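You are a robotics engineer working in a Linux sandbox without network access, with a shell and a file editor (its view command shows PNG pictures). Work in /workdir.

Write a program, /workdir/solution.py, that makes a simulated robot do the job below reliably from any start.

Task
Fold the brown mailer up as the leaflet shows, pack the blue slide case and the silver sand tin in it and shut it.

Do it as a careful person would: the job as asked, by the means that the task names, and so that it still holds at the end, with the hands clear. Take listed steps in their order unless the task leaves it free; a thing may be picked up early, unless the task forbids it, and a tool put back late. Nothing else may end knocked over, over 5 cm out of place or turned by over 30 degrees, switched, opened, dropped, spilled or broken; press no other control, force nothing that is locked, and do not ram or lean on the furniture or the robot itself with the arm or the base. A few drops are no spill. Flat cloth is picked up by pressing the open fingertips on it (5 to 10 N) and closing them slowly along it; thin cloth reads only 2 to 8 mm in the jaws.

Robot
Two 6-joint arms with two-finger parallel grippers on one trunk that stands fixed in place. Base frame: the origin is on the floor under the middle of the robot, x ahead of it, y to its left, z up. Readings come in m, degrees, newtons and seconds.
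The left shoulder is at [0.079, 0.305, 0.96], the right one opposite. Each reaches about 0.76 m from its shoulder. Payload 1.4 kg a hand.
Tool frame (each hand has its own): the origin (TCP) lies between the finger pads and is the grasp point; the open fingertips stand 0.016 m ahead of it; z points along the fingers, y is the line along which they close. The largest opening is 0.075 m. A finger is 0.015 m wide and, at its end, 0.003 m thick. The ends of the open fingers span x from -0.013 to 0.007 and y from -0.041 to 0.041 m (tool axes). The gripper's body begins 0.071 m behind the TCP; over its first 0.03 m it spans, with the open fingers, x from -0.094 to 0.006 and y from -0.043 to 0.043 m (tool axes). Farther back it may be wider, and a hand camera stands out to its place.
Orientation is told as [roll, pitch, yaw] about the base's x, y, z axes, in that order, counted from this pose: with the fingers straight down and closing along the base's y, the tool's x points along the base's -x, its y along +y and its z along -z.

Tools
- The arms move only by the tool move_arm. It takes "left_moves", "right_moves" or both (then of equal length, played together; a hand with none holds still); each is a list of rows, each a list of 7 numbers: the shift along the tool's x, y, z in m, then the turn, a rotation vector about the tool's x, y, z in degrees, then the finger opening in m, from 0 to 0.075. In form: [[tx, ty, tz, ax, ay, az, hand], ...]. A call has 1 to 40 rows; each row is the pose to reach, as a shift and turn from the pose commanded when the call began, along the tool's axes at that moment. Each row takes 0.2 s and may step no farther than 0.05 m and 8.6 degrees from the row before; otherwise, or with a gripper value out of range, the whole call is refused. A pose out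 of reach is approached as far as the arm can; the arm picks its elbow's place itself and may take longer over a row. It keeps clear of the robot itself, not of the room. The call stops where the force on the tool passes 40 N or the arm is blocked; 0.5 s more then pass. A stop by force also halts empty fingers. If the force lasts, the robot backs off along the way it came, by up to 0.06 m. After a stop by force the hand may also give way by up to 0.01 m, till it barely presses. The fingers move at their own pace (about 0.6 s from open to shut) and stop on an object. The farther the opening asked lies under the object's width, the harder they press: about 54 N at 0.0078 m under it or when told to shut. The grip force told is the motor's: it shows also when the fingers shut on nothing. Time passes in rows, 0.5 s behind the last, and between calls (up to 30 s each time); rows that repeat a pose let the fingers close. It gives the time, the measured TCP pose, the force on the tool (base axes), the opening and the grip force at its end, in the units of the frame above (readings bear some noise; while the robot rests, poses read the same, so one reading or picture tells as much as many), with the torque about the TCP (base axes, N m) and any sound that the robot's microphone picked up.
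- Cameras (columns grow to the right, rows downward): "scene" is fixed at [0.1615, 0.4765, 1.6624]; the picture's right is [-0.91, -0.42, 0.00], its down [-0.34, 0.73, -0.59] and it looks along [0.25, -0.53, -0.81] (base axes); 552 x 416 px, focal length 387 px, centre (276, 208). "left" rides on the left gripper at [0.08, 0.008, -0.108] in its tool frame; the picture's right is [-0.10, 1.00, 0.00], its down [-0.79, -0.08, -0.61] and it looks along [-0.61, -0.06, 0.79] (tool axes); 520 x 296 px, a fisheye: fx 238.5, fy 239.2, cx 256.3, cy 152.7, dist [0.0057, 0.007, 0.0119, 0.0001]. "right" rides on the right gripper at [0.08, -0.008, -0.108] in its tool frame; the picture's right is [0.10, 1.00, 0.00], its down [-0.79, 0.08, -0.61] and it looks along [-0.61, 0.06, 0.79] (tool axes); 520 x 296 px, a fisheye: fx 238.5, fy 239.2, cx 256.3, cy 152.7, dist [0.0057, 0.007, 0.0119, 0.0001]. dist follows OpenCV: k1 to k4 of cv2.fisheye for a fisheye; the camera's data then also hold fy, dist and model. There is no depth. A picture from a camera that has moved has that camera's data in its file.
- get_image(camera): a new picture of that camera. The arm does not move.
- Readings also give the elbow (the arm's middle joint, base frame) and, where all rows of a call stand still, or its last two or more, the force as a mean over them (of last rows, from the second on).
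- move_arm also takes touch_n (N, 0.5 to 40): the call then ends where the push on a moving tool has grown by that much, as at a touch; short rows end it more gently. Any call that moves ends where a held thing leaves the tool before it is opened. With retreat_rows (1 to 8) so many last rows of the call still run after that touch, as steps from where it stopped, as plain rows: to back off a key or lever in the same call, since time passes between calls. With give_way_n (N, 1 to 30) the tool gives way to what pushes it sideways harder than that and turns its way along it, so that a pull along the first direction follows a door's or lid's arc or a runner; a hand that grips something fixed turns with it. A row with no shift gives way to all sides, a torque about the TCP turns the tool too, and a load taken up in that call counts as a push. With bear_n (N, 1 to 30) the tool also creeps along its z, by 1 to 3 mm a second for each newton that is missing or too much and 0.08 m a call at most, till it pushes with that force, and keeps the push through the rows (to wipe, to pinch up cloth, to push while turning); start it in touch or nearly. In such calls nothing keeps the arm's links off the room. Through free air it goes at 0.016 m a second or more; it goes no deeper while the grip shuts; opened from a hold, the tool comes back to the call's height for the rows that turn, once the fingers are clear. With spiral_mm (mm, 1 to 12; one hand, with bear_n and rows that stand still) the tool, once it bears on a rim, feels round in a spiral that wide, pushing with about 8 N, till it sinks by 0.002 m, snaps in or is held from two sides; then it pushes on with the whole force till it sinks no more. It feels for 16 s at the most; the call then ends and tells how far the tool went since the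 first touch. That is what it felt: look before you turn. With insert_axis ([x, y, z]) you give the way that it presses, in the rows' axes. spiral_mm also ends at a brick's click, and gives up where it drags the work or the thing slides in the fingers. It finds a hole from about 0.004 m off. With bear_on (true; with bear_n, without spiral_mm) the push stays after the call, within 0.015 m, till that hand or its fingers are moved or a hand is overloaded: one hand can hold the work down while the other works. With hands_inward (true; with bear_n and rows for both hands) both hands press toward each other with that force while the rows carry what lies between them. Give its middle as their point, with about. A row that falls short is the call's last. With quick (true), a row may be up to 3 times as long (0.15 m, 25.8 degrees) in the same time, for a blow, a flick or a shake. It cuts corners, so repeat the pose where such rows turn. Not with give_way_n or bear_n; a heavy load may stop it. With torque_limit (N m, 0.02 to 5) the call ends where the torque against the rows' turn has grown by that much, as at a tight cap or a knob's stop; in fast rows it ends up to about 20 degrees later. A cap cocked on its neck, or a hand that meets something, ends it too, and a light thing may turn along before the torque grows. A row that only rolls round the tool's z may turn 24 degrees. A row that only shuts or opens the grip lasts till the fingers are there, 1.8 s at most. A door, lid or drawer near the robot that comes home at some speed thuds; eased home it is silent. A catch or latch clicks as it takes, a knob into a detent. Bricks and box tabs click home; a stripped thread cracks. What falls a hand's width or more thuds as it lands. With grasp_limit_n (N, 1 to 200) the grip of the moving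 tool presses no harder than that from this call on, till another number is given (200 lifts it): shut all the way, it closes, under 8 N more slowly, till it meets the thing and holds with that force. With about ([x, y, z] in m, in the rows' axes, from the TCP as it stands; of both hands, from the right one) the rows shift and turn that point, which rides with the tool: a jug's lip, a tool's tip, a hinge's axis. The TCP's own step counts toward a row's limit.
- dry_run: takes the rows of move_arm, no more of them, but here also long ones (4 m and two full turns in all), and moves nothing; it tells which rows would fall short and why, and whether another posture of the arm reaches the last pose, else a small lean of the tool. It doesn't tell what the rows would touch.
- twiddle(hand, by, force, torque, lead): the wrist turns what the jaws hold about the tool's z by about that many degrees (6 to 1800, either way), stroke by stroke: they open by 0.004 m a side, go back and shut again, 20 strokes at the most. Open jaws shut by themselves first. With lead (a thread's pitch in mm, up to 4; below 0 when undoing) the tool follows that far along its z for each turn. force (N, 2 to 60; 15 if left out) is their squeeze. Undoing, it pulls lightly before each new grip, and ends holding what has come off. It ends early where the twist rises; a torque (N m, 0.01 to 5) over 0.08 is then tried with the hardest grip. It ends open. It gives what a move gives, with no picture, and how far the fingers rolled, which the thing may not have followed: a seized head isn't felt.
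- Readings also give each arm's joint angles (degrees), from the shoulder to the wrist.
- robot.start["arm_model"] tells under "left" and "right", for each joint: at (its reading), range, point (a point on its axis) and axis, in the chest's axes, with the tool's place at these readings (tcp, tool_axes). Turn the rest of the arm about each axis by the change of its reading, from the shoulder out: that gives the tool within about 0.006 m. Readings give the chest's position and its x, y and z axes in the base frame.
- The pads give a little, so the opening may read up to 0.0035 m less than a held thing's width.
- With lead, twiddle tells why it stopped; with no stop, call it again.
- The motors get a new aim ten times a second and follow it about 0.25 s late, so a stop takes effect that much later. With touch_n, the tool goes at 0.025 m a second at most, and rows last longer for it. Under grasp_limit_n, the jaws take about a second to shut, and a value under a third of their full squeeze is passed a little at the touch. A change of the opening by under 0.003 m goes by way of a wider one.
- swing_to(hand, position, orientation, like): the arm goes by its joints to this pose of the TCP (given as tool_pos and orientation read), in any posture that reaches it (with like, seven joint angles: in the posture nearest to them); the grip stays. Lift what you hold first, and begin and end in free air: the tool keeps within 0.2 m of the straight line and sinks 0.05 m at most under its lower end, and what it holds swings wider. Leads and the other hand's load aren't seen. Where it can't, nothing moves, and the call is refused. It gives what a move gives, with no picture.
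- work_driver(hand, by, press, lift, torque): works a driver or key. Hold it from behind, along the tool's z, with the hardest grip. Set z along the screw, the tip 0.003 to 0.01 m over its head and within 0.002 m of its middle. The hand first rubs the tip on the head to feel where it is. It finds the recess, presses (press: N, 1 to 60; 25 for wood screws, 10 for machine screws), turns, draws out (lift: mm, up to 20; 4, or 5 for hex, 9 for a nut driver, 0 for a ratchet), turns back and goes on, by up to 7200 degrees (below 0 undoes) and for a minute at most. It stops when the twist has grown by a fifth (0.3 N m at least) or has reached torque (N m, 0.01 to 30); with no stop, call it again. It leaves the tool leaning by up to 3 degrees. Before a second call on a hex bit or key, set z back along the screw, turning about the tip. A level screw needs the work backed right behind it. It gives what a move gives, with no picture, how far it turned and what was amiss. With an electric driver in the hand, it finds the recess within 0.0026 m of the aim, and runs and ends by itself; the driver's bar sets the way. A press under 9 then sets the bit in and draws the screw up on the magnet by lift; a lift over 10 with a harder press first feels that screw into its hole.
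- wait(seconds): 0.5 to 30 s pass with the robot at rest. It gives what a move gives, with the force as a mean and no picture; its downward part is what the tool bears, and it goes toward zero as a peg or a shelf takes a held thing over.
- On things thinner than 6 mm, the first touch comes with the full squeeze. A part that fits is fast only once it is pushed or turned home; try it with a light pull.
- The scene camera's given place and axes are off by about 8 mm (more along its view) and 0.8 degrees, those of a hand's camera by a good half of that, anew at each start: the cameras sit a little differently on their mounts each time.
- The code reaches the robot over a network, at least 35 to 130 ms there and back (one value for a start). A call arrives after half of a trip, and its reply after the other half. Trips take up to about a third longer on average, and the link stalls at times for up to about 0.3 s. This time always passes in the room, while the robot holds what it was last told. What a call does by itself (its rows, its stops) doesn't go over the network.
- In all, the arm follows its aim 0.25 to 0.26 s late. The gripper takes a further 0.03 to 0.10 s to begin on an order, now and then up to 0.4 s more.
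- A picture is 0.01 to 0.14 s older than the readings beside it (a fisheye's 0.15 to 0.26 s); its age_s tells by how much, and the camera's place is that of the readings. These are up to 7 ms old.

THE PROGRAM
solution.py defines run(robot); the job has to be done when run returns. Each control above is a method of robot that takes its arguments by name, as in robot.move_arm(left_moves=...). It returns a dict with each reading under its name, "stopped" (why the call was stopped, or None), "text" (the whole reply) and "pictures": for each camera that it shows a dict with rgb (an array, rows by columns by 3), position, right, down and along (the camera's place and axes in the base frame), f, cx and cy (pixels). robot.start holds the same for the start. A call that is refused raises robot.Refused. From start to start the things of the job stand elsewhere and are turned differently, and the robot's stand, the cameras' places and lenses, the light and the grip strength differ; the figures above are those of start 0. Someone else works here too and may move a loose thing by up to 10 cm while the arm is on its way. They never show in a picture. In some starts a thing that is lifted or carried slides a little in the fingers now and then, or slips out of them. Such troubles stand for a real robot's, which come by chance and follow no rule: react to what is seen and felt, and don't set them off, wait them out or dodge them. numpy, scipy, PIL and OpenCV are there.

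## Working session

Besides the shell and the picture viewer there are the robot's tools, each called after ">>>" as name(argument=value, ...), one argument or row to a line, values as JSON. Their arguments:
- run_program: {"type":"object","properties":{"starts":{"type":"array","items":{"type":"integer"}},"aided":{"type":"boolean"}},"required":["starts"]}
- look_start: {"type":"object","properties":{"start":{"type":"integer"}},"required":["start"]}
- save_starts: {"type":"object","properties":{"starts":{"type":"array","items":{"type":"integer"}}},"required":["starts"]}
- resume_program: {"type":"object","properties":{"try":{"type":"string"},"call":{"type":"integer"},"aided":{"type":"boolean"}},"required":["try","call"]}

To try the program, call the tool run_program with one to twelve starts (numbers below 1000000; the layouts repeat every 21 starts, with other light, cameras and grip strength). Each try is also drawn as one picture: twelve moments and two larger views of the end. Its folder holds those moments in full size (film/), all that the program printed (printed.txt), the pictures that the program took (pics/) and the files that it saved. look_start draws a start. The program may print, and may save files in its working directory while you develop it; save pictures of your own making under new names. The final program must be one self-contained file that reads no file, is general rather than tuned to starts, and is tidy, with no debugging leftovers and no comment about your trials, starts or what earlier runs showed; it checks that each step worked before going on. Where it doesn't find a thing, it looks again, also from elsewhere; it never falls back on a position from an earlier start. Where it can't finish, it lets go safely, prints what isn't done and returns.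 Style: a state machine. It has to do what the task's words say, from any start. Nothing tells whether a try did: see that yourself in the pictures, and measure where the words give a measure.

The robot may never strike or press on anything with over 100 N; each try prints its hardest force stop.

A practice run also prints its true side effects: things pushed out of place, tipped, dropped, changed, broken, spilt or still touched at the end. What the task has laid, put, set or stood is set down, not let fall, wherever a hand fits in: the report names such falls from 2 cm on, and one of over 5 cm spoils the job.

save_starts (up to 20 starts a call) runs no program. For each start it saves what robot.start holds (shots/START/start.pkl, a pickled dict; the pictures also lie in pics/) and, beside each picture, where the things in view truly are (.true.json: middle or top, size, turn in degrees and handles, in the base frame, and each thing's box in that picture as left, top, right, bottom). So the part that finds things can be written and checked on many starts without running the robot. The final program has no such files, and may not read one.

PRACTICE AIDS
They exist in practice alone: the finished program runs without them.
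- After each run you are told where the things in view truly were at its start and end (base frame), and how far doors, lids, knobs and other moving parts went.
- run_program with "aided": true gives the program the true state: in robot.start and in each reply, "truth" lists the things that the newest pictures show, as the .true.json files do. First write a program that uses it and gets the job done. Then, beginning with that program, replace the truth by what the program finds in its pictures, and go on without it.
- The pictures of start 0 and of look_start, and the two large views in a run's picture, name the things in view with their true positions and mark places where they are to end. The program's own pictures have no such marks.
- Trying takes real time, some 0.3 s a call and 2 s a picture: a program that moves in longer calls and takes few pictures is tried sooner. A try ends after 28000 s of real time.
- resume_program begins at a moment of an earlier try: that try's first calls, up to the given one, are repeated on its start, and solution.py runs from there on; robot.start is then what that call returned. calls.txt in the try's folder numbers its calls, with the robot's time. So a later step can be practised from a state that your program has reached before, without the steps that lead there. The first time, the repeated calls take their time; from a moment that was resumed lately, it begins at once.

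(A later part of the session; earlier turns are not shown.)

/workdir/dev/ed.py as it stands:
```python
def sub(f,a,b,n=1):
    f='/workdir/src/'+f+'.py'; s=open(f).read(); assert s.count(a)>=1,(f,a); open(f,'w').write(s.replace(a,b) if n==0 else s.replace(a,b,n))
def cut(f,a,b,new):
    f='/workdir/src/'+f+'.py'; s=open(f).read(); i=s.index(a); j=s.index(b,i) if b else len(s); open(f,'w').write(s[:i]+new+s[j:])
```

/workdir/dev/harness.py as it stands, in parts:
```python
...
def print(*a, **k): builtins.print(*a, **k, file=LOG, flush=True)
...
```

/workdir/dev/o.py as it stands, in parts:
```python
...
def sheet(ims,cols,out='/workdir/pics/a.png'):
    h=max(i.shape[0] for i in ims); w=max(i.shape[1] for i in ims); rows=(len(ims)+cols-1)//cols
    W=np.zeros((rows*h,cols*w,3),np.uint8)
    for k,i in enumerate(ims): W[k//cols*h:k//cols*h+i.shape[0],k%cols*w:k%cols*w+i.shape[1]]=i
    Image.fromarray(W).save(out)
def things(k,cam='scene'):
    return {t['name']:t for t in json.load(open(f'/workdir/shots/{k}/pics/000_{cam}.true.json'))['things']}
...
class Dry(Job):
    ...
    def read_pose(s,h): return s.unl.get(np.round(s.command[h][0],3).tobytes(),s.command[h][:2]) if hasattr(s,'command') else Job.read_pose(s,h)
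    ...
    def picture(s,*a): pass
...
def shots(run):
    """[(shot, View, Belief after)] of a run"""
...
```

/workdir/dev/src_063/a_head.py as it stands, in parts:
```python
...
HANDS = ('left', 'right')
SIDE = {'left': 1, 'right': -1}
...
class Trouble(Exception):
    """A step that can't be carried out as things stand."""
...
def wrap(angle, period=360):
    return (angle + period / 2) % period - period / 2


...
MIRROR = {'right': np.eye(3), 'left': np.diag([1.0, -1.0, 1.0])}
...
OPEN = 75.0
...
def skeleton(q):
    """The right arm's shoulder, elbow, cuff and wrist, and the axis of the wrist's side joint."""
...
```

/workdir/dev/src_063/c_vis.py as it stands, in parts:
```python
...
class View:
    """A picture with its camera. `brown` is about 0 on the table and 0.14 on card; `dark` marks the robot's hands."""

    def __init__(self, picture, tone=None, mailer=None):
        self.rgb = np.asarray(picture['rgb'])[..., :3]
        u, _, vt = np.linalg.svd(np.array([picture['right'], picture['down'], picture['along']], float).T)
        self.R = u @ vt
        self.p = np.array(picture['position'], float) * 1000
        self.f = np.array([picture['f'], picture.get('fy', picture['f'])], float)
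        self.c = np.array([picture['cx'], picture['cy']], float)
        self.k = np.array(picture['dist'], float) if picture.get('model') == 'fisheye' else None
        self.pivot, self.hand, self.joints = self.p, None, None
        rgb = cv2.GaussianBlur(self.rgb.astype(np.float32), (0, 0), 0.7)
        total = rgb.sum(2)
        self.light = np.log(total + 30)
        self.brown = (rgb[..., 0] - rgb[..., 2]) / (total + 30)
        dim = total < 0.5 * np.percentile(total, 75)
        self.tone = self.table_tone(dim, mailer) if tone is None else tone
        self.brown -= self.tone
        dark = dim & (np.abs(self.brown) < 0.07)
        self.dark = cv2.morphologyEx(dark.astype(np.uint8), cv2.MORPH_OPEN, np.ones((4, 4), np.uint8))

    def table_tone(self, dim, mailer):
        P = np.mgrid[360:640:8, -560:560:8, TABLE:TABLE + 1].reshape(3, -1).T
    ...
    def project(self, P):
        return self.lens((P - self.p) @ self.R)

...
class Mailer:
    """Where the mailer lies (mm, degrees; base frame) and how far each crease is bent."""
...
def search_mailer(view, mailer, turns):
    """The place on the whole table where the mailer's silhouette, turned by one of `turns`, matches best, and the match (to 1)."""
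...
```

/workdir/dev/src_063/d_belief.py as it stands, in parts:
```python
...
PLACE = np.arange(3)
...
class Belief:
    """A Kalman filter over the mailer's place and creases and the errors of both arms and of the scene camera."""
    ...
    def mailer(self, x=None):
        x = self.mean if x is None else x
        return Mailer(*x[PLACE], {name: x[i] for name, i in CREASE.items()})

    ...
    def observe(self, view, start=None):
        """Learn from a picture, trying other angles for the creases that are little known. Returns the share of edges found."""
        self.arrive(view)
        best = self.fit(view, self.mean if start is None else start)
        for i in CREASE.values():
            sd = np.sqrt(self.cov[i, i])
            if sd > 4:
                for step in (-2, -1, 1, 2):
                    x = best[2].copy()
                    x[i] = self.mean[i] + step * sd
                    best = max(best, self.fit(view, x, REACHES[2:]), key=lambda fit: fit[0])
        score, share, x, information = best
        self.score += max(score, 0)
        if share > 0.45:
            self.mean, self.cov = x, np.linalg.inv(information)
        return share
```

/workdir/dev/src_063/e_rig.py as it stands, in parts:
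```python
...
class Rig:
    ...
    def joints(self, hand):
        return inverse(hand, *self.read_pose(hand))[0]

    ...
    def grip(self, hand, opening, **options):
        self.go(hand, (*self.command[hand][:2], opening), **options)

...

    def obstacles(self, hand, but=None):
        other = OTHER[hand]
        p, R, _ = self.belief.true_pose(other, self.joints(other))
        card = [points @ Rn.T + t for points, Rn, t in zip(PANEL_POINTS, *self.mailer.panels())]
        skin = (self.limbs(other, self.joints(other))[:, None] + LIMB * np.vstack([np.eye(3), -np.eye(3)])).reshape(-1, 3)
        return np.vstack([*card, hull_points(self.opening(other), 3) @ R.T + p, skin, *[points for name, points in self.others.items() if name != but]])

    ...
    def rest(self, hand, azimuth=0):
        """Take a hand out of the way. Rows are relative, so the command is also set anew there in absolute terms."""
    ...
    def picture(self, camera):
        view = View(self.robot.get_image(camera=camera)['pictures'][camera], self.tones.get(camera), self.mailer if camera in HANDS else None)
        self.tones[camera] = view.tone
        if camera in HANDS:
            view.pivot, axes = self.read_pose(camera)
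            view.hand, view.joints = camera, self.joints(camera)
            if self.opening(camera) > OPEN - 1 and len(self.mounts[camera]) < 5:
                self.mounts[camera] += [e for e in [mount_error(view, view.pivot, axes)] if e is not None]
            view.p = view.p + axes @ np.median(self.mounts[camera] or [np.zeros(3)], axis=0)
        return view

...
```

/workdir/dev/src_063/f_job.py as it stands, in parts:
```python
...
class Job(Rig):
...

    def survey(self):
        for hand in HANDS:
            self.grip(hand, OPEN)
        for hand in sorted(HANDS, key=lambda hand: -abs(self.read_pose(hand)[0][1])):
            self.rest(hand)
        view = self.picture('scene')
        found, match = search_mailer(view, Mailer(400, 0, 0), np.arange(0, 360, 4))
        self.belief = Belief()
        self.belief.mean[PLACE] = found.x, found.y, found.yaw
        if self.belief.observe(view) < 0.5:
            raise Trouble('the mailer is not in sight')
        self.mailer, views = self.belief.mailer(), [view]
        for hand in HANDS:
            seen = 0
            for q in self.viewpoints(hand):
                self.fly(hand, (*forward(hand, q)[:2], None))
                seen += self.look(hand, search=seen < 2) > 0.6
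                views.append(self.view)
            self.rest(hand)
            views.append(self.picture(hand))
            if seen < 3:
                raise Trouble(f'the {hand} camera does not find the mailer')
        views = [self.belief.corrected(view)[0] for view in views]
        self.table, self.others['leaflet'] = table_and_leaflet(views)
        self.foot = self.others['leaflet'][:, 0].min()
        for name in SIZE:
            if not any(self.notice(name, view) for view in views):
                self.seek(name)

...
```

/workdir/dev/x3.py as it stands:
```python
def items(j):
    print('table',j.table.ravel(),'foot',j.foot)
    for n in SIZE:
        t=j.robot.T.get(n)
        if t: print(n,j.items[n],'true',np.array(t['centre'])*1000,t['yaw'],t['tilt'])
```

```bash
cd /workdir; cat dev/harness.py; cat > /tmp/t.py <<'E'
exec(open('/workdir/dev/o.py').read())
ims=[]
for k in [34,35]+list(range(42,60)):
    st=pickle.load(open(f'shots/{k}/start.pkl','rb')); ims.append(cv2.resize(np.asarray(st['pictures']['scene']['rgb'])[...,:3],(345,260),interpolation=cv2.INTER_AREA))
sheet(ims,5)
print(things(34))
E
python3 /tmp/t.py
```

```text
# ======================= dev harness
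import time, pickle, base64, zlib, traceback
np.set_printoptions(precision=1, suppress=True, linewidth=170)
TN = {'front wall': 'front', 'back wall': 'back', 'lid': 'lid', 'tuck flap': 'tuck'}
for _k, _s in (('left', '-'), ('right', '+')):
    TN.update({_k + ' lid wing': 'wing' + _s, _k + ' front ear': 'front_ear' + _s, _k + ' back ear': 'back_ear' + _s, _k + ' outer wall': 'outer' + _s, _k + ' wall top': 'top' + _s, _k + ' inner wall': 'inner' + _s})
import builtins
LOG = open('log.txt', 'w')
def print(*a, **k): builtins.print(*a, **k, file=LOG, flush=True)
T0 = time.time(); LIMIT = 1400
class Spy:
    def __init__(s, robot, n=0):
        s._r, s.n, s.start, s.Refused, s.ang, s.fresh, s.box, s.T = robot, n, robot.start, robot.Refused, {}, {}, None, {}
        s.note(robot.start)
    def note(s, r):
        T = {t['name']: t for t in r.get('truth', [])}
        if not T: return
        s.T.update(T)
        s.fresh = {v: T['brown mailer ' + k]['now'] for k, v in TN.items() if 'brown mailer ' + k in T}; s.ang.update(s.fresh)
        if 'brown mailer' in T: m = T['brown mailer']; s.box = np.array([m['centre'][0] * 1000, m['centre'][1] * 1000, m['yaw'], m['tilt'], m['centre'][2] * 1000 - 741])
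    def __getattr__(s, name):
        def call(**kw):
            r = getattr(s._r, name)(**kw); s.n += 1; s.note(r)
            if r.get('time', 0) > LIMIT: raise TimeoutError('dev limit')
            snd = [l[:130] for l in r.get('text', '').split('\n') if l and 'stops so far' not in l and not re.match(r"(time|(left|right)_(tool_pos|orientation|force|moment|grip_width|grasp_force|joint angles|elbow|mean force)|\w+ joints allow a turn about the tool's z of|chest \w+):", l)] if name != 'get_image' else []
            if snd: print('   SOUND', s.n, snd)
            return r
        return call
def short(n): return n.replace('front_ear', 'fe').replace('back_ear', 'be').replace('outer', 'o').replace('inner', 'i').replace('wing', 'w')
class Dev(Job):
    gauge = np.zeros(3); quiet = False
    def boxerr(s):
        b = s.robot.box
        if b is None: return ''
        d = s.belief.mean[:3] - b[:3] - s.gauge; d[2] = wrap(d[2]); d[:2] = d[:2] @ s.mailer.axes[:2, :2]
        return 'box err %.0f %.0f %.1f' % tuple(d) + (' TILT %d z%.0f' % (b[3], b[4]) if b[3] else '')
    def news(s, k, v):
        new = abs(s.told.get(k, 0) - v) > 1.5
        if new: s.told[k] = v
        return new
    told = {}
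    def say(s, tag, *hs, at=TIP):
        if s.quiet: return
        print('%d %s' % (s.robot.n, tag), *['%s%s F%s w%.1f' % (h[0].upper(), s.pose(h, at)[0], s.force(h, at), s.opening(h)) for h in hs], '|', s.boxerr(), ' '.join('%s=%.0f' % (short(k), v) for k, v in s.robot.fresh.items() if s.news(k, v)))
    def picture(s, camera):
        v = Job.picture(s, camera); s.shots.append(dict(n=s.robot.n, cam=camera, prior=copy.deepcopy(s.belief.__dict__), ang=dict(s.robot.ang), fresh=dict(s.robot.fresh), box=s.robot.box, view={k: getattr(v, k) for k in ('p', 'pivot', 'hand', 'joints', 'tone')})); return v
    def look(s, camera, *a, **k):
        q = Job.look(s, camera, *a, **k); s.shots[-1]['post'] = copy.deepcopy(s.belief.__dict__)
        if not s.quiet: print('%d look %s %.2f' % (s.robot.n, camera, q), s.boxerr(), ' '.join('%s=%.0f(%+.0f~%.0f)' % (short(k), v, s.mailer.angles[k] - v, s.belief.cov[CREASE[k], CREASE[k]] ** 0.5) for k, v in s.robot.fresh.items() if s.news(k, v) or (abs(s.mailer.angles[k] - v) > 4 and k[:3] not in ('top', 'inn'))))
        return q
    def save(s, name):
        d = {k: v for k, v in s.__dict__.items() if k not in ('robot', 'shots', 'belief', 'mailer', 'reading', 'view')}
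        d['reading'] = {k: v for k, v in s.reading.items() if k not in ('pictures', 'truth')}
        pickle.dump((d, s.belief.__dict__, s.robot.n, s.robot.ang), open('ck_%s.pkl' % name, 'wb')); print('CHECKPOINT', name, 'call', s.robot.n, 't=%.0f cpu=%.0f wall=%.0f' % (s.reading['time'], time.process_time(), time.time() - T0))
def dev_run(robot, steps):
    spy = Spy(robot); j = Dev(spy); j.shots = []
    if CHECKPOINT:
        d, b, spy.n, ang = pickle.loads(zlib.decompress(base64.b64decode(CHECKPOINT))); j.__dict__.update(d); j.belief.__dict__.update(b); j.mailer = j.belief.mailer(); spy.ang = ang | spy.ang; j.told.update(spy.ang)
    try:
        for st in steps:
            name = st if isinstance(st, str) else st.__name__
            j.quiet = name.startswith('-'); name = name.lstrip('-')
            if isinstance(st, str):
                f, *args = name.split(':'); getattr(j, f)(*[eval(a) for a in args]); name = name.replace(':', '').replace("'", '')
            else: st(j)
            if name == 'survey' and spy.box is not None:
                j.gauge = j.belief.mean[:3] - spy.box[:3]; j.gauge[2] = wrap(j.gauge[2]); print('gauge', j.gauge, 'box', j.belief.mean[:3])
            j.save(name)
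        builtins.print('END', spy.n, j.shut, {k: v for k, v in j.tries.items() if v > 1})
    except Exception as e:
        print('call', spy.n, traceback.format_exc()[-900:]); builtins.print('FAIL', name, spy.n, repr(e)[:200])
    pickle.dump(j.shots, open('shots.pkl', 'wb'))
{'brown mailer': {'name': 'brown mailer', 'centre': [0.376, -0.113, 0.741], 'size': [0.176, 0.108, 0.003], 'yaw': -78.0, 'tilt': 0, 'foot_top_z': [0.74, 0.743], 'box': [297, 206, 381, 291]}, 'blue slide case': {'name': 'blue slide case', 'centre': [0.445, 0.155, 0.749], 'size': [0.081, 0.037, 0.019], 'yaw': -163.0, 'tilt': 0, 'foot_top_z': [0.74, 0.759], 'box': [181, 329, 249, 368]}, 'brown mailer inside': {'name': 'brown mailer inside', 'top': [0.38, -0.112, 0.743], 'size': [0.132, 0.081], 'yaw': -78.0}, 'silver sand tin': {'name': 'silver sand tin', 'centre': [0.474, -0.366, 0.749], 'size': [0.054, 0.054, 0.018], 'yaw': 21.0, 'tilt': 0, 'foot_top_z': [0.74, 0.758], 'box': [331, 142, 359, 161]}, 'brown mailer left front ear': {'name': 'brown mailer left front ear', 'centre': [0.27, -0.025, 0.741], 'handles': [[0.27, -0.006, 0.741]], 'moves': 'turns', 'axis': [0.98, 0.21, 0.0], 'pivot': [0.273, -0.049, 0.741], 'now': -0.0, 'shut_open': [90.0, 0.0], 'box': [369, 289, 413, 321]}, 'brown mailer left wall top': {'name': 'brown mailer left wall top', 'centre': [0.343, 0.038, 0.741], 'moves': 'turns', 'axis': [0.98, 0.21, 0.0], 'pivot': [0.343, 0.035, 0.741], 'now': 0.0, 'shut_open': [90.0, 0.0], 'box': [288, 308, 362, 326]}, 'brown mailer left outer wall': {'name': 'brown mailer left outer wall', 'centre': [0.35, 0.004, 0.741], 'moves': 'turns', 'axis': [0.98, 0.21, 0.0], 'pivot': [0.357, -0.027, 0.741], 'now': -0.0, 'shut_open': [90.0, 0.0], 'box': [286, 277, 371, 324]}, 'brown mailer left inner wall':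 {'name': 'brown mailer left inner wall', 'centre': [0.335, 0.071, 0.741], 'handles': [[0.33, 0.094, 0.741]], 'moves': 'turns', 'axis': [0.98, 0.21, 0.0], 'pivot': [0.342, 0.041, 0.741], 'now': 0.0, 'shut_open': [90.0, 0.0], 'box': [279, 312, 362, 363]}, 'brown mailer front wall': {'name': 'brown mailer front wall', 'centre': [0.292, -0.131, 0.741], 'moves': 'turns', 'axis': [-0.21, 0.98, 0.0], 'pivot': [0.323, -0.125, 0.741], 'now': 0.0, 'shut_open': [90.0, 0.0], 'box': [371, 218, 421, 297]}, 'brown mailer left back ear': {'name': 'brown mailer left back ear', 'centre': [0.435, 0.011, 0.741], 'handles': [[0.427, 0.028, 0.741]], 'moves': 'turns', 'axis': [0.98, 0.21, 0.0], 'pivot': [0.442, -0.012, 0.741], 'now': 0.0, 'shut_open': [90.0, 0.0], 'box': [255, 268, 296, 299]}, 'brown mailer back wall': {'name': 'brown mailer back wall', 'centre': [0.459, -0.095, 0.741], 'moves': 'turns', 'axis': [0.21, -0.98, 0.0], 'pivot': [0.428, -0.102, 0.741], 'now': -0.0, 'shut_open': [90.0, 0.0], 'box': [257, 202, 320, 276]}, 'brown mailer left lid wing': {'name': 'brown mailer left lid wing', 'centre': [0.52, 0.021, 0.741], 'handles': [[0.525, 0.045, 0.741]], 'moves': 'turns', 'axis': [0.98, 0.21, 0.0], 'pivot': [0.523, -0.002, 0.741], 'now': 0.0, 'shut_open': [90.0, 0.0], 'box': [198, 254, 257, 285]}, 'brown mailer right front ear': {'name': 'brown mailer right front ear', 'centre': [0.317, -0.237, 0.741], 'handles': [[0.324, -0.254, 0.741]], 'moves': 'turns', 'axis': [-0.98, -0.21, 0.0], 'pivot': [0.31, -0.215, 0.741], 'now': -0.0, 'shut_open': [90.0, 0.0], 'box': [392, 200, 420, 222]}, 'brown mailer right outer wall': {'name': 'brown mailer right outer wall', 'centre': [0.401, -0.23, 0.741], 'moves': 'turns', 'axis': [-0.98, -0.21, 0.0], 'pivot': [0.395, -0.199, 0.741], 'now': -0.0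, 'shut_open': [90.0, 0.0], 'box': [320, 185, 363, 212]}, 'brown mailer lid': {'name': 'brown mailer lid', 'centre': [0.541, -0.077, 0.741], 'moves': 'turns', 'axis': [0.21, -0.98, 0.0], 'pivot': [0.49, -0.088, 0.741], 'now': -0.0, 'shut_open': [90.0, 0.0], 'box': [195, 196, 284, 265]}, 'brown mailer right back ear': {'name': 'brown mailer right back ear', 'centre': [0.481, -0.201, 0.741], 'handles': [[0.481, -0.22, 0.741]], 'moves': 'turns', 'axis': [-0.98, -0.21, 0.0], 'pivot': [0.478, -0.178, 0.741], 'now': 0.0, 'shut_open': [90.0, 0.0], 'box': [286, 187, 323, 207]}}
```

View /workdir/pics/a.png

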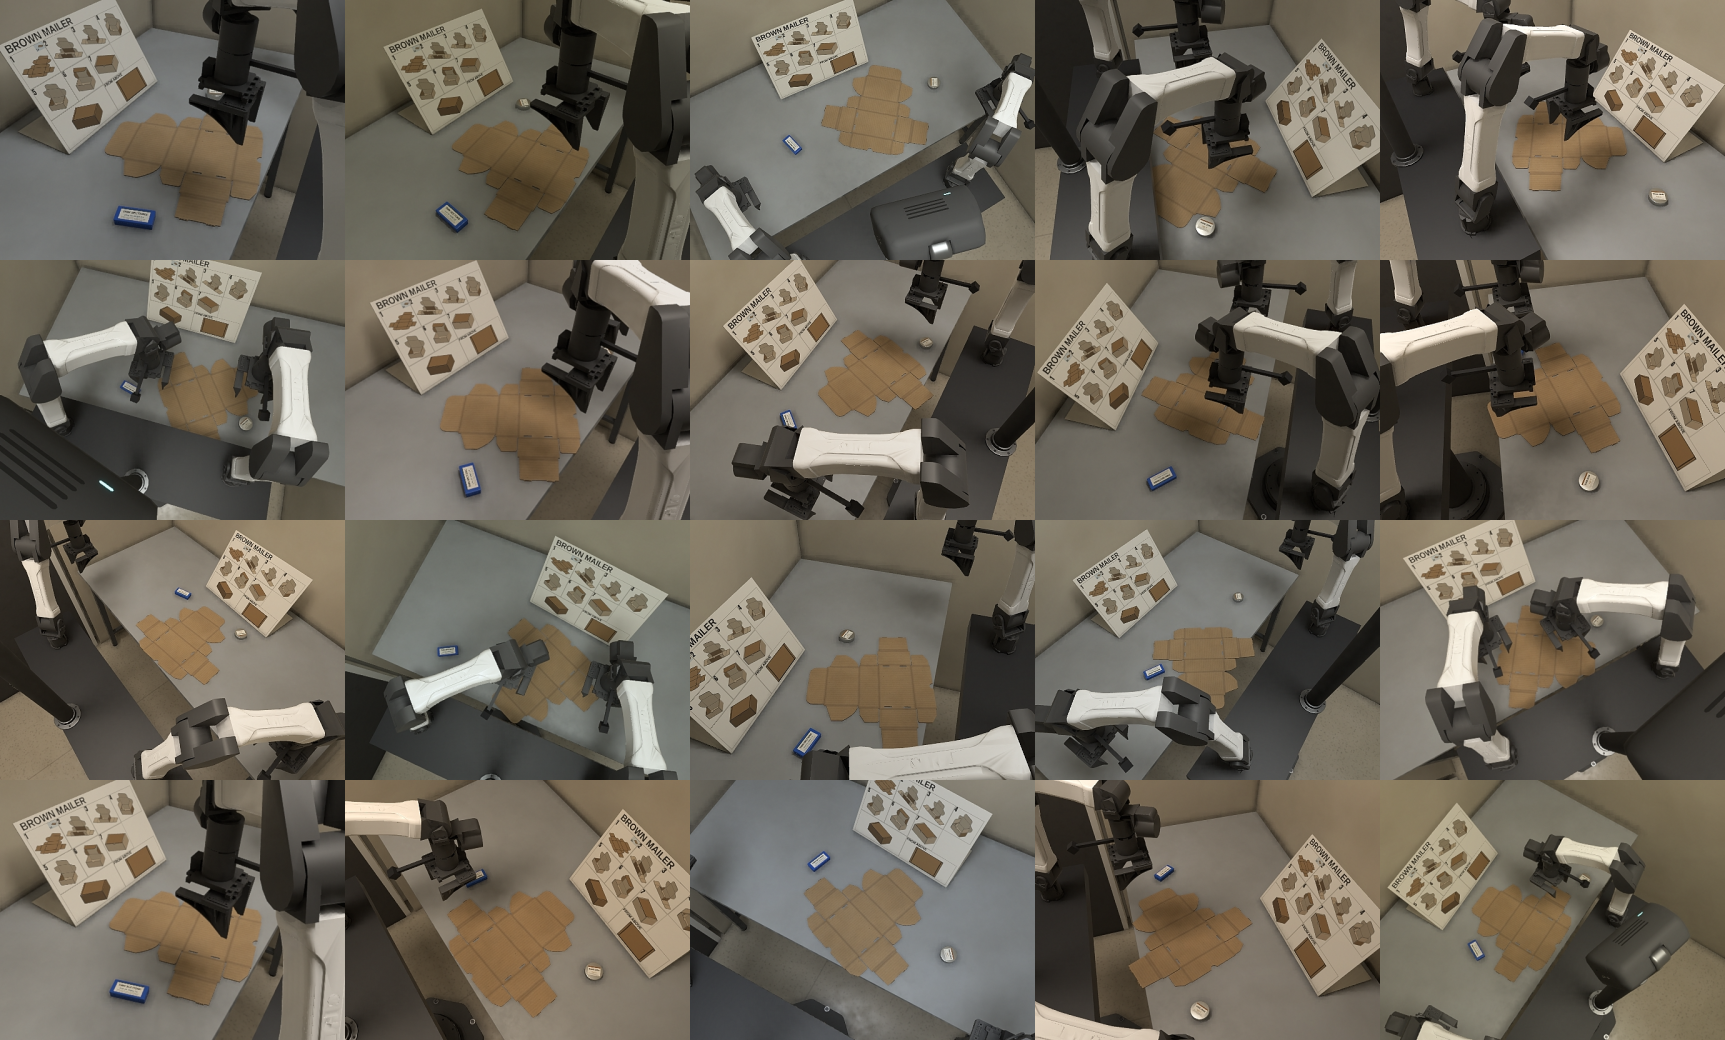

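```bash
cd /workdir; cat > /tmp/e.py <<'E'
exec(open('/workdir/dev/ed.py').read())
sub('c_vis','''`dark` marks the robot's hands."""

    def __init__(self, picture, tone=None, mailer=None):''','''`dark` marks what the robot hides."""

    def __init__(self, picture, tone=None, mailer=None, arms=()):''')
sub('c_vis','''        self.tone = self.table_tone(dim, mailer) if tone is None else tone
''','''        hidden = np.zeros(dim.shape, np.uint8)
        for ball in arms:
            if (ball - self.p) @ self.R[:, 2] > 60:
                cv2.circle(hidden, self.project(ball).astype(int).tolist(), int(50 * self.f[0] / ((ball - self.p) @ self.R[:, 2])), 1, -1)
        self.tone = self.table_tone(dim | (hidden > 0), mailer) if tone is None else tone
''')
sub('c_vis','''np.ones((4, 4), np.uint8))

    def table_tone''','''np.ones((4, 4), np.uint8)) | hidden

    def table_tone''')
sub('e_rig','''        view = View(self.robot.get_image(camera=camera)['pictures'][camera], self.tones.get(camera), self.mailer if camera in HANDS else None)
        self.tones[camera] = view.tone
        if camera in HANDS:
''','''        arms = [] if camera in HANDS else [ball for hand in HANDS for ball in self.bones(hand)]
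        view = View(self.robot.get_image(camera=camera)['pictures'][camera], self.tones.get(camera), self.mailer, arms)
        self.tones[camera] = view.tone
        if camera in HANDS:
''')
sub('e_rig','''    def obstacles(self, hand, but=None):''','''    def bones(self, hand):
        """Points along the upper arm and the forearm."""
        shoulder, elbow, cuff, _, _ = skeleton(self.joints(hand))
        return np.vstack([np.linspace(shoulder, elbow, 10), np.linspace(elbow, cuff, 10)]) @ MIRROR[hand]

    def obstacles(self, hand, but=None):''')
E
python3 /tmp/e.py; cat > /tmp/t.py <<'E'
exec(open('/workdir/dev/o.py').read())
ims=[]
class FR(FakeRobot):
    def get_image(s,camera): return s.start
def test(j,cam,k,box):
    try: v=j.picture(cam)
    except Trouble as e: return '%s: %s'%(cam,e),None
    found,match=search_mailer(v,Mailer(400,0,0),np.arange(0,360,4))
    b=Belief(); b.mean[PLACE]=found.x,found.y,found.yaw
    sh=b.observe(v); d=b.mean[:3]-box; d[2]=wrap(d[2])
    return '%s tone %.3f match %.2f share %.2f score %4.0f err %s'%(cam,v.tone,match,sh,b.score,np.round(d)),v
for k in [34,35]+list(range(42,60))+list(range(20)):
    j=Job(FR(k)); T=things(k)['brown mailer']; box=np.array([T['centre'][0]*1000,T['centre'][1]*1000,T['yaw']])
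    t,v=test(j,'scene',k,box); print(k,t)
    im=v.rgb.copy(); im[v.dark>0,0]=200; ims.append(cv2.resize(im,(345,260),interpolation=cv2.INTER_AREA))
sheet(ims[:20],5)
E
python3 /tmp/t.py
```

```text
34 scene tone -0.002 match 0.82 share 0.94 score  235 err [2. 3. 0.]
35 scene tone 0.040 match 0.90 share 0.93 score  235 err [2. 7. 1.]
42 scene tone 0.010 match 0.93 share 0.97 score  276 err [  7. -16.  -1.]
43 scene tone 0.029 match 0.59 share 0.83 score  137 err [-8. -3. -0.]
44 scene tone 0.031 match 0.74 share 0.92 score  196 err [18. 21.  0.]
45 scene tone 0.017 match 0.66 share 0.71 score  143 err [6. 2. 0.]
46 scene tone 0.031 match 0.84 share 0.93 score  238 err [-11. -12.  -1.]
47 scene tone 0.038 match 0.90 share 0.92 score  258 err [-2. -8. -0.]
48 scene tone 0.041 match 0.70 share 0.94 score  202 err [ 2. -1. -1.]
49 scene tone 0.050 match 0.81 share 0.85 score  195 err [ 11. -24.  -1.]
50 scene tone 0.044 match 0.92 share 0.94 score  253 err [-7. -5. -0.]
51 scene tone 0.005 match 0.52 share 0.76 score  137 err [-1. -3.  0.]
52 scene tone 0.023 match 0.88 share 0.92 score  246 err [-4. -6.  0.]
53 scene tone 0.009 match 0.78 share 0.76 score  166 err [ -2. -16.  -1.]
54 scene tone 0.040 match 0.68 share 0.82 score  142 err [10.  0.  1.]
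55 scene tone 0.031 match 0.75 share 0.97 score  221 err [ 6. -7.  0.]
56 scene tone 0.066 match 0.94 share 0.97 score  282 err [ 6. -2.  0.]
57 scene tone -0.017 match 0.95 share 0.96 score  274 err [ 3. -3. -1.]
58 scene tone 0.054 match 0.93 share 0.90 score  250 err [-6. -9. -0.]
59 scene tone 0.051 match 0.92 share 0.94 score  265 err [20.  7.  1.]
0 scene tone 0.023 match 0.94 share 0.95 score  256 err [-6. -7. -1.]
1 scene tone 0.010 match 0.67 share 0.93 score  160 err [-0.  4. -0.]
2 scene tone 0.022 match 0.57 share 0.96 score  172 err [2. 4. 0.]
3 scene tone -0.017 match 0.55 share 0.72 score   98 err [-2. 19. -0.]
4 scene tone 0.001 match 0.90 share 0.92 score  247 err [5. 0. 1.]
5 scene tone 0.007 match 0.91 share 0.88 score  244 err [10.  2.  1.]
6 scene tone -0.026 match 0.94 share 0.94 score  259 err [-6.  4. -1.]
7 scene tone 0.026 match 0.82 share 0.89 score  215 err [ 9. 20.  1.]
8 scene tone 0.044 match 0.89 share 0.96 score  273 err [11. -2.  0.]
9 scene tone 0.035 match 0.82 share 0.84 score  196 err [-7.  0.  1.]
10 scene tone 0.017 match 0.80 share 0.87 score  222 err [-1.  6.  1.]
11 scene tone 0.050 match 0.88 share 0.86 score  213 err [  5. -10.   1.]
12 scene tone 0.006 match 0.86 share 0.94 score  224 err [ 5. -4. -0.]
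13 scene tone 0.014 match 0.93 share 0.94 score  275 err [6. 2. 1.]
14 scene tone 0.018 match 0.85 share 0.84 score  224 err [8. 3. 0.]
15 scene tone 0.068 match 0.92 share 0.95 score  268 err [ 5. -5. -2.]
16 scene tone 0.013 match 0.81 share 0.90 score  202 err [ 7.  0. -0.]
17 scene tone 0.017 match 0.90 share 0.97 score  279 err [11. -5.  1.]
18 scene tone 0.005 match 0.75 share 0.94 score  193 err [-10.   2.   0.]
19 scene tone 0.025 match 0.84 share 0.83 score  210 err [10. -7. -0.]
```

View /workdir/pics/a.png

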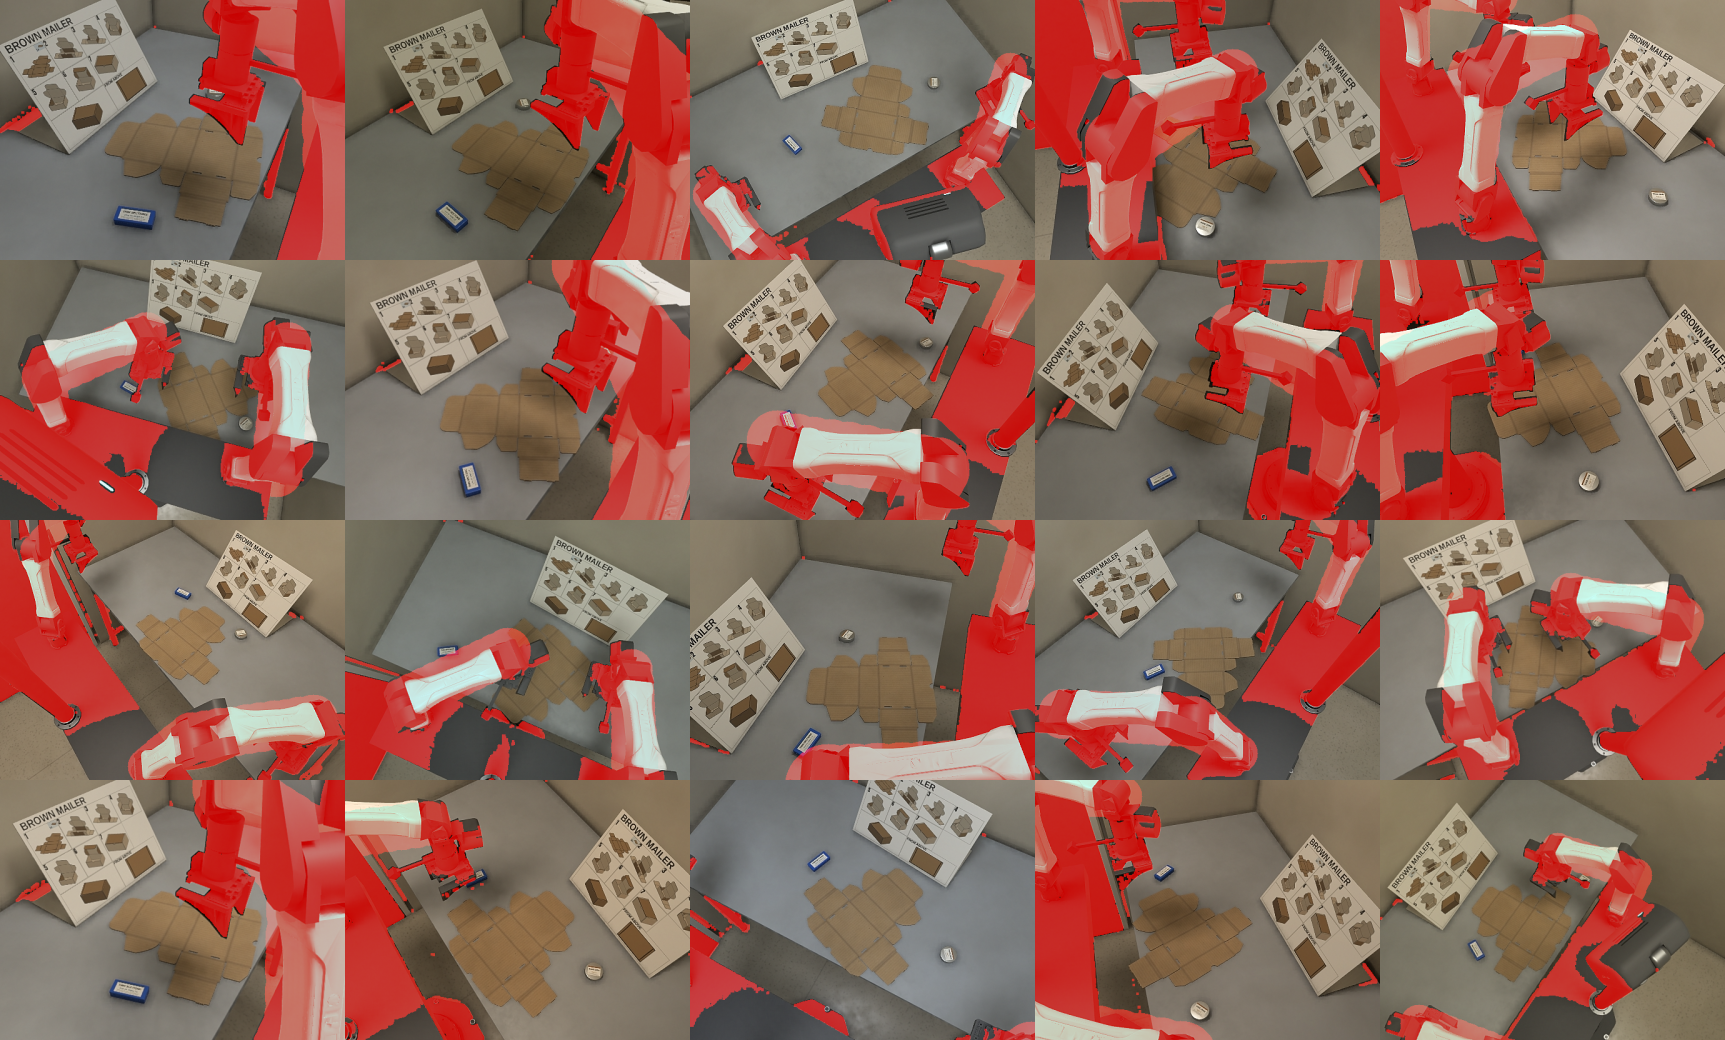

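```bash
cd /workdir; cat > /tmp/e.py <<'E'
exec(open('/workdir/dev/ed.py').read())
cut('f_job','''    def survey(self):
''','''        for hand in HANDS:
            seen = 0
''','''    def find_mailer(self):
        """Find the mailer from nothing: with the scene camera before and after the arms go aside, else with the hands' cameras."""
        views = [self.picture('scene')]
        for hand in HANDS:
            self.grip(hand, OPEN)
        for hand in sorted(HANDS, key=lambda hand: -abs(self.read_pose(hand)[0][1])):
            self.rest(hand)
        views.insert(0, self.picture('scene'))
        best = max(map(sighting, views), key=lambda belief: belief.score)
        for azimuth, hand in itertools.product((-45, -80), HANDS):
            if best.score < 90 or self.tries['survey', ] > 1:
                self.rest(hand, azimuth * SIDE[hand])
                best = max(best, sighting(self.picture(hand)), key=lambda belief: belief.score)
                self.tones.pop(hand)
        if best.score < 50:
            raise Trouble('the mailer is not in sight')
        self.belief, self.mailer = best, best.mailer()
        return views

    def survey(self):
        """Find the mailer, learn the arms' errors from many views of it, and find the table, the leaflet and the items."""
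        views = self.find_mailer()
''')
sub('d_belief','''        if share > 0.45:
            self.mean, self.cov = x, np.linalg.inv(information)
        return share
''','''        if share > 0.45:
            self.mean, self.cov = x, np.linalg.inv(information)
        return share


def sighting(view):
    """What a single view tells of the flat mailer, wherever it lies; the belief's score says how well it is seen."""
    belief, (found, _) = Belief(), search_mailer(view, Mailer(400, 0, 0), np.arange(0, 360, 4))
    belief.mean[PLACE] = found.x, found.y, found.yaw
    return belief if belief.observe(view) > 0.5 else Belief()
''')
E
python3 /tmp/e.py; sed -n 32,75p src/f_job.py; cat > /tmp/t.py <<'E'
exec(open('/workdir/dev/o.py').read())
for st in (8,29,12,38,39,21,30,24,31,15):
    S=shots(f'063_start{st}')[:13]; out=[]
    for i in (0,6,12):
        s,v,b=S[i]; B=sighting(v); d=B.mean[:3]-s['box'][:3]; d[2]=wrap(d[2]); out.append('%s %3.0f %s'%(s['cam'],B.score,np.round(d)))
    print(st,*out,sep=' | ')
E
python3 /tmp/t.py; grep -E "TROUBLE|SOUND.*(reach|stopped)|end lean" runs/063_start{8,29,12,38,39,21,30,24,31,15}/log.txt | cut -c1-220
```

```text
    def find_mailer(self):
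        """Find the mailer from nothing: with the scene camera before and after the arms go aside, else with the hands' cameras."""
        views = [self.picture('scene')]
        for hand in HANDS:
            self.grip(hand, OPEN)
        for hand in sorted(HANDS, key=lambda hand: -abs(self.read_pose(hand)[0][1])):
            self.rest(hand)
        views.insert(0, self.picture('scene'))
        best = max(map(sighting, views), key=lambda belief: belief.score)
        for azimuth, hand in itertools.product((-45, -80), HANDS):
            if best.score < 90 or self.tries['survey', ] > 1:
                self.rest(hand, azimuth * SIDE[hand])
                best = max(best, sighting(self.picture(hand)), key=lambda belief: belief.score)
                self.tones.pop(hand)
        if best.score < 50:
            raise Trouble('the mailer is not in sight')
        self.belief, self.mailer = best, best.mailer()
        return views

    def survey(self):
        """Find the mailer, learn the arms' errors from many views of it, and find the table, the leaflet and the items."""
        views = self.find_mailer()
        for hand in HANDS:
            seen = 0
            for q in self.viewpoints(hand):
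                self.fly(hand, (*forward(hand, q)[:2], None))
                seen += self.look(hand, search=seen < 2) > 0.6
                views.append(self.view)
            self.rest(hand)
            views.append(self.picture(hand))
            if seen < 3:
                raise Trouble(f'the {hand} camera does not find the mailer')
        views = [self.belief.corrected(view)[0] for view in views]
        self.table, self.others['leaflet'] = table_and_leaflet(views)
        self.foot = self.others['leaflet'][:, 0].min()
        for name in SIZE:
            if not any(self.notice(name, view) for view in views):
                self.seek(name)

    def viewpoints(self, hand, count=5):
        """Postures as unlike as can be from which a hand's camera overlooks the mailer, the highest first."""
        obstacles, options = self.obstacles(hand), []
        for azimuth, tilt, roll, distance in itertools.product((0, 30, 60, 90), (0, 20, 40, 60), range(0, 360, 45), (270, 330)):
            R = self.heading(-SIDE[hand] * azimuth, tilt, roll)
8 | scene 273 [11. -2.  0.] | left 168 [-8. -7. -2.] | right 197 [27.  0. -4.]
29 | scene 132 [-1.  2. -1.] | left 181 [-5. -3. -2.] | right 226 [27. -1. -3.]
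12 | scene 177 [ 6. -4. -0.] | left 194 [ 5. -5. -0.] | right 189 [17. -0. -2.]
38 | scene 260 [-5.  4.  1.] | left 141 [-38. -10.  -5.] | right 225 [5. 4. 0.]
39 | scene 280 [-2.  4.  0.] | left 153 [-5.  4.  0.] | right 228 [5. 3. 0.]
21 | scene 269 [-13.  12.  -1.] | left 110 [-24.  -7.  -3.] | right 228 [-2. 14.  4.]
30 | scene 111 [-10.   5.   1.] | left 215 [ 0. -1.  1.] | right 232 [ 5. -2. -1.]
24 | scene 209 [23. 15. -0.] | left 126 [-39. -10.  -5.] | right 201 [-0.  1. -1.]
31 | scene 262 [-5.  3.  0.] | left 187 [ 0. -1.  1.] | right 180 [-2.  7.  2.]
15 | scene 269 [ 4. -5. -2.] | left 213 [21. -0.  2.] | right 169 [20.  4. -1.]
runs/063_start8/log.txt:387 end lean 89 {'back': (89, 90.4), 'lid': (90, 92.1), 'tuck': (88, 87.4)} | box err -1 3 0.5 
runs/063_start29/log.txt:62 TROUBLE the right arm does not reach [169. 265.  14.] | box err -1 1 -0.6 
runs/063_start29/log.txt:406 TROUBLE the lid is not in sight | box err 1 8 -1.1 
runs/063_start29/log.txt:428 end lean 89 {'back': (89, 91.2), 'lid': (90, 91.3), 'tuck': (88, 88.1)} | box err -1 1 -0.3 
runs/063_start12/log.txt:353 end lean 89 {'back': (89, 88.7), 'lid': (90, 93.8), 'tuck': (88, 85.6)} | box err 5 3 -0.3 
runs/063_start38/log.txt:   SOUND 289 ['stopped in row 9 (right hand): the held thing left the tool; the commanded pose is now the measured one']
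runs/063_start38/log.txt:289 TROUBLE the robot stopped: stopped in row 9 (right hand): the held thing left the tool; the commanded pose is now the measured one | box err -4 5 0.6 
runs/063_start38/log.txt:419 end lean 89 {'back': (88, 91.1), 'lid': (91, 91.4), 'tuck': (88, 88.2)} | box err -2 4 0.5 
runs/063_start39/log.txt:365 end lean 88 {'back': (90, 91.1), 'lid': (89, 91.3), 'tuck': (88, 88.2)} | box err -3 -3 0.2 
runs/063_start21/log.txt:358 end lean 88 {'back': (89, 83.9), 'lid': (89, 95.6), 'tuck': (88, 83.3)} | box err -10 5 1.2 fe-=90
runs/063_start30/log.txt:387 end lean 88 {'back': (90, 91.2), 'lid': (88, 91.2), 'tuck': (88, 88.4)} | box err -2 -7 -0.4 
runs/063_start24/log.txt:355 end lean 86 {'back': (89, 91.1), 'lid': (87, 91.4), 'tuck': (88, 88.2)} | box err -0 8 -2.2 
runs/063_start24/log.txt:369 end lean 87 {'back': (89, 91.1), 'lid': (88, 91.4), 'tuck': (88, 88.2)} | box err -0 5 -0.6 
runs/063_start31/log.txt:   SOUND 42 ['stopped in row 8 (left hand): the held thing left the tool; the commanded pose is now the measured one']
runs/063_start31/log.txt:42 TROUBLE the robot stopped: stopped in row 8 (left hand): the held thing left the tool; the commanded pose is now the measured one | box err -3 1 0.7 
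runs/063_start31/log.txt:392 end lean 89 {'back': (88, 86.1), 'lid': (90, 91.9), 'tuck': (88, 87.2)} | box err -4 -1 0.3 
runs/063_start15/log.txt:   SOUND 347 ['stopped in row 6 (right hand): the held thing left the tool; the commanded pose is now the measured one']
runs/063_start15/log.txt:   SOUND 357 ['stopped in row 3 (right hand): the held thing left the tool; the commanded pose is now the measured one']
runs/063_start15/log.txt:357 TROUBLE the robot stopped: stopped in row 3 (right hand): the held thing left the tool; the commanded pose is now the measured one | box err 7 3 1.9 lid=10 tuck=110 w-=93
runs/063_start15/log.txt:404 end lean 83 {'back': (89, 91.2), 'lid': (84, 81.7), 'tuck': (88, 96.9)} | box err 3 7 -0.3 top-=93
runs/063_start15/log.txt:418 end lean 82 {'back': (89, 91.2), 'lid': (83, 80.1), 'tuck': (88, 98.0)} | box err 3 7 -0.6 
runs/063_start15/log.txt:432 end lean 87 {'back': (91, 91.2), 'lid': (87, 86.2), 'tuck': (88, 93.3)} | box err 3 7 -0.9 
```

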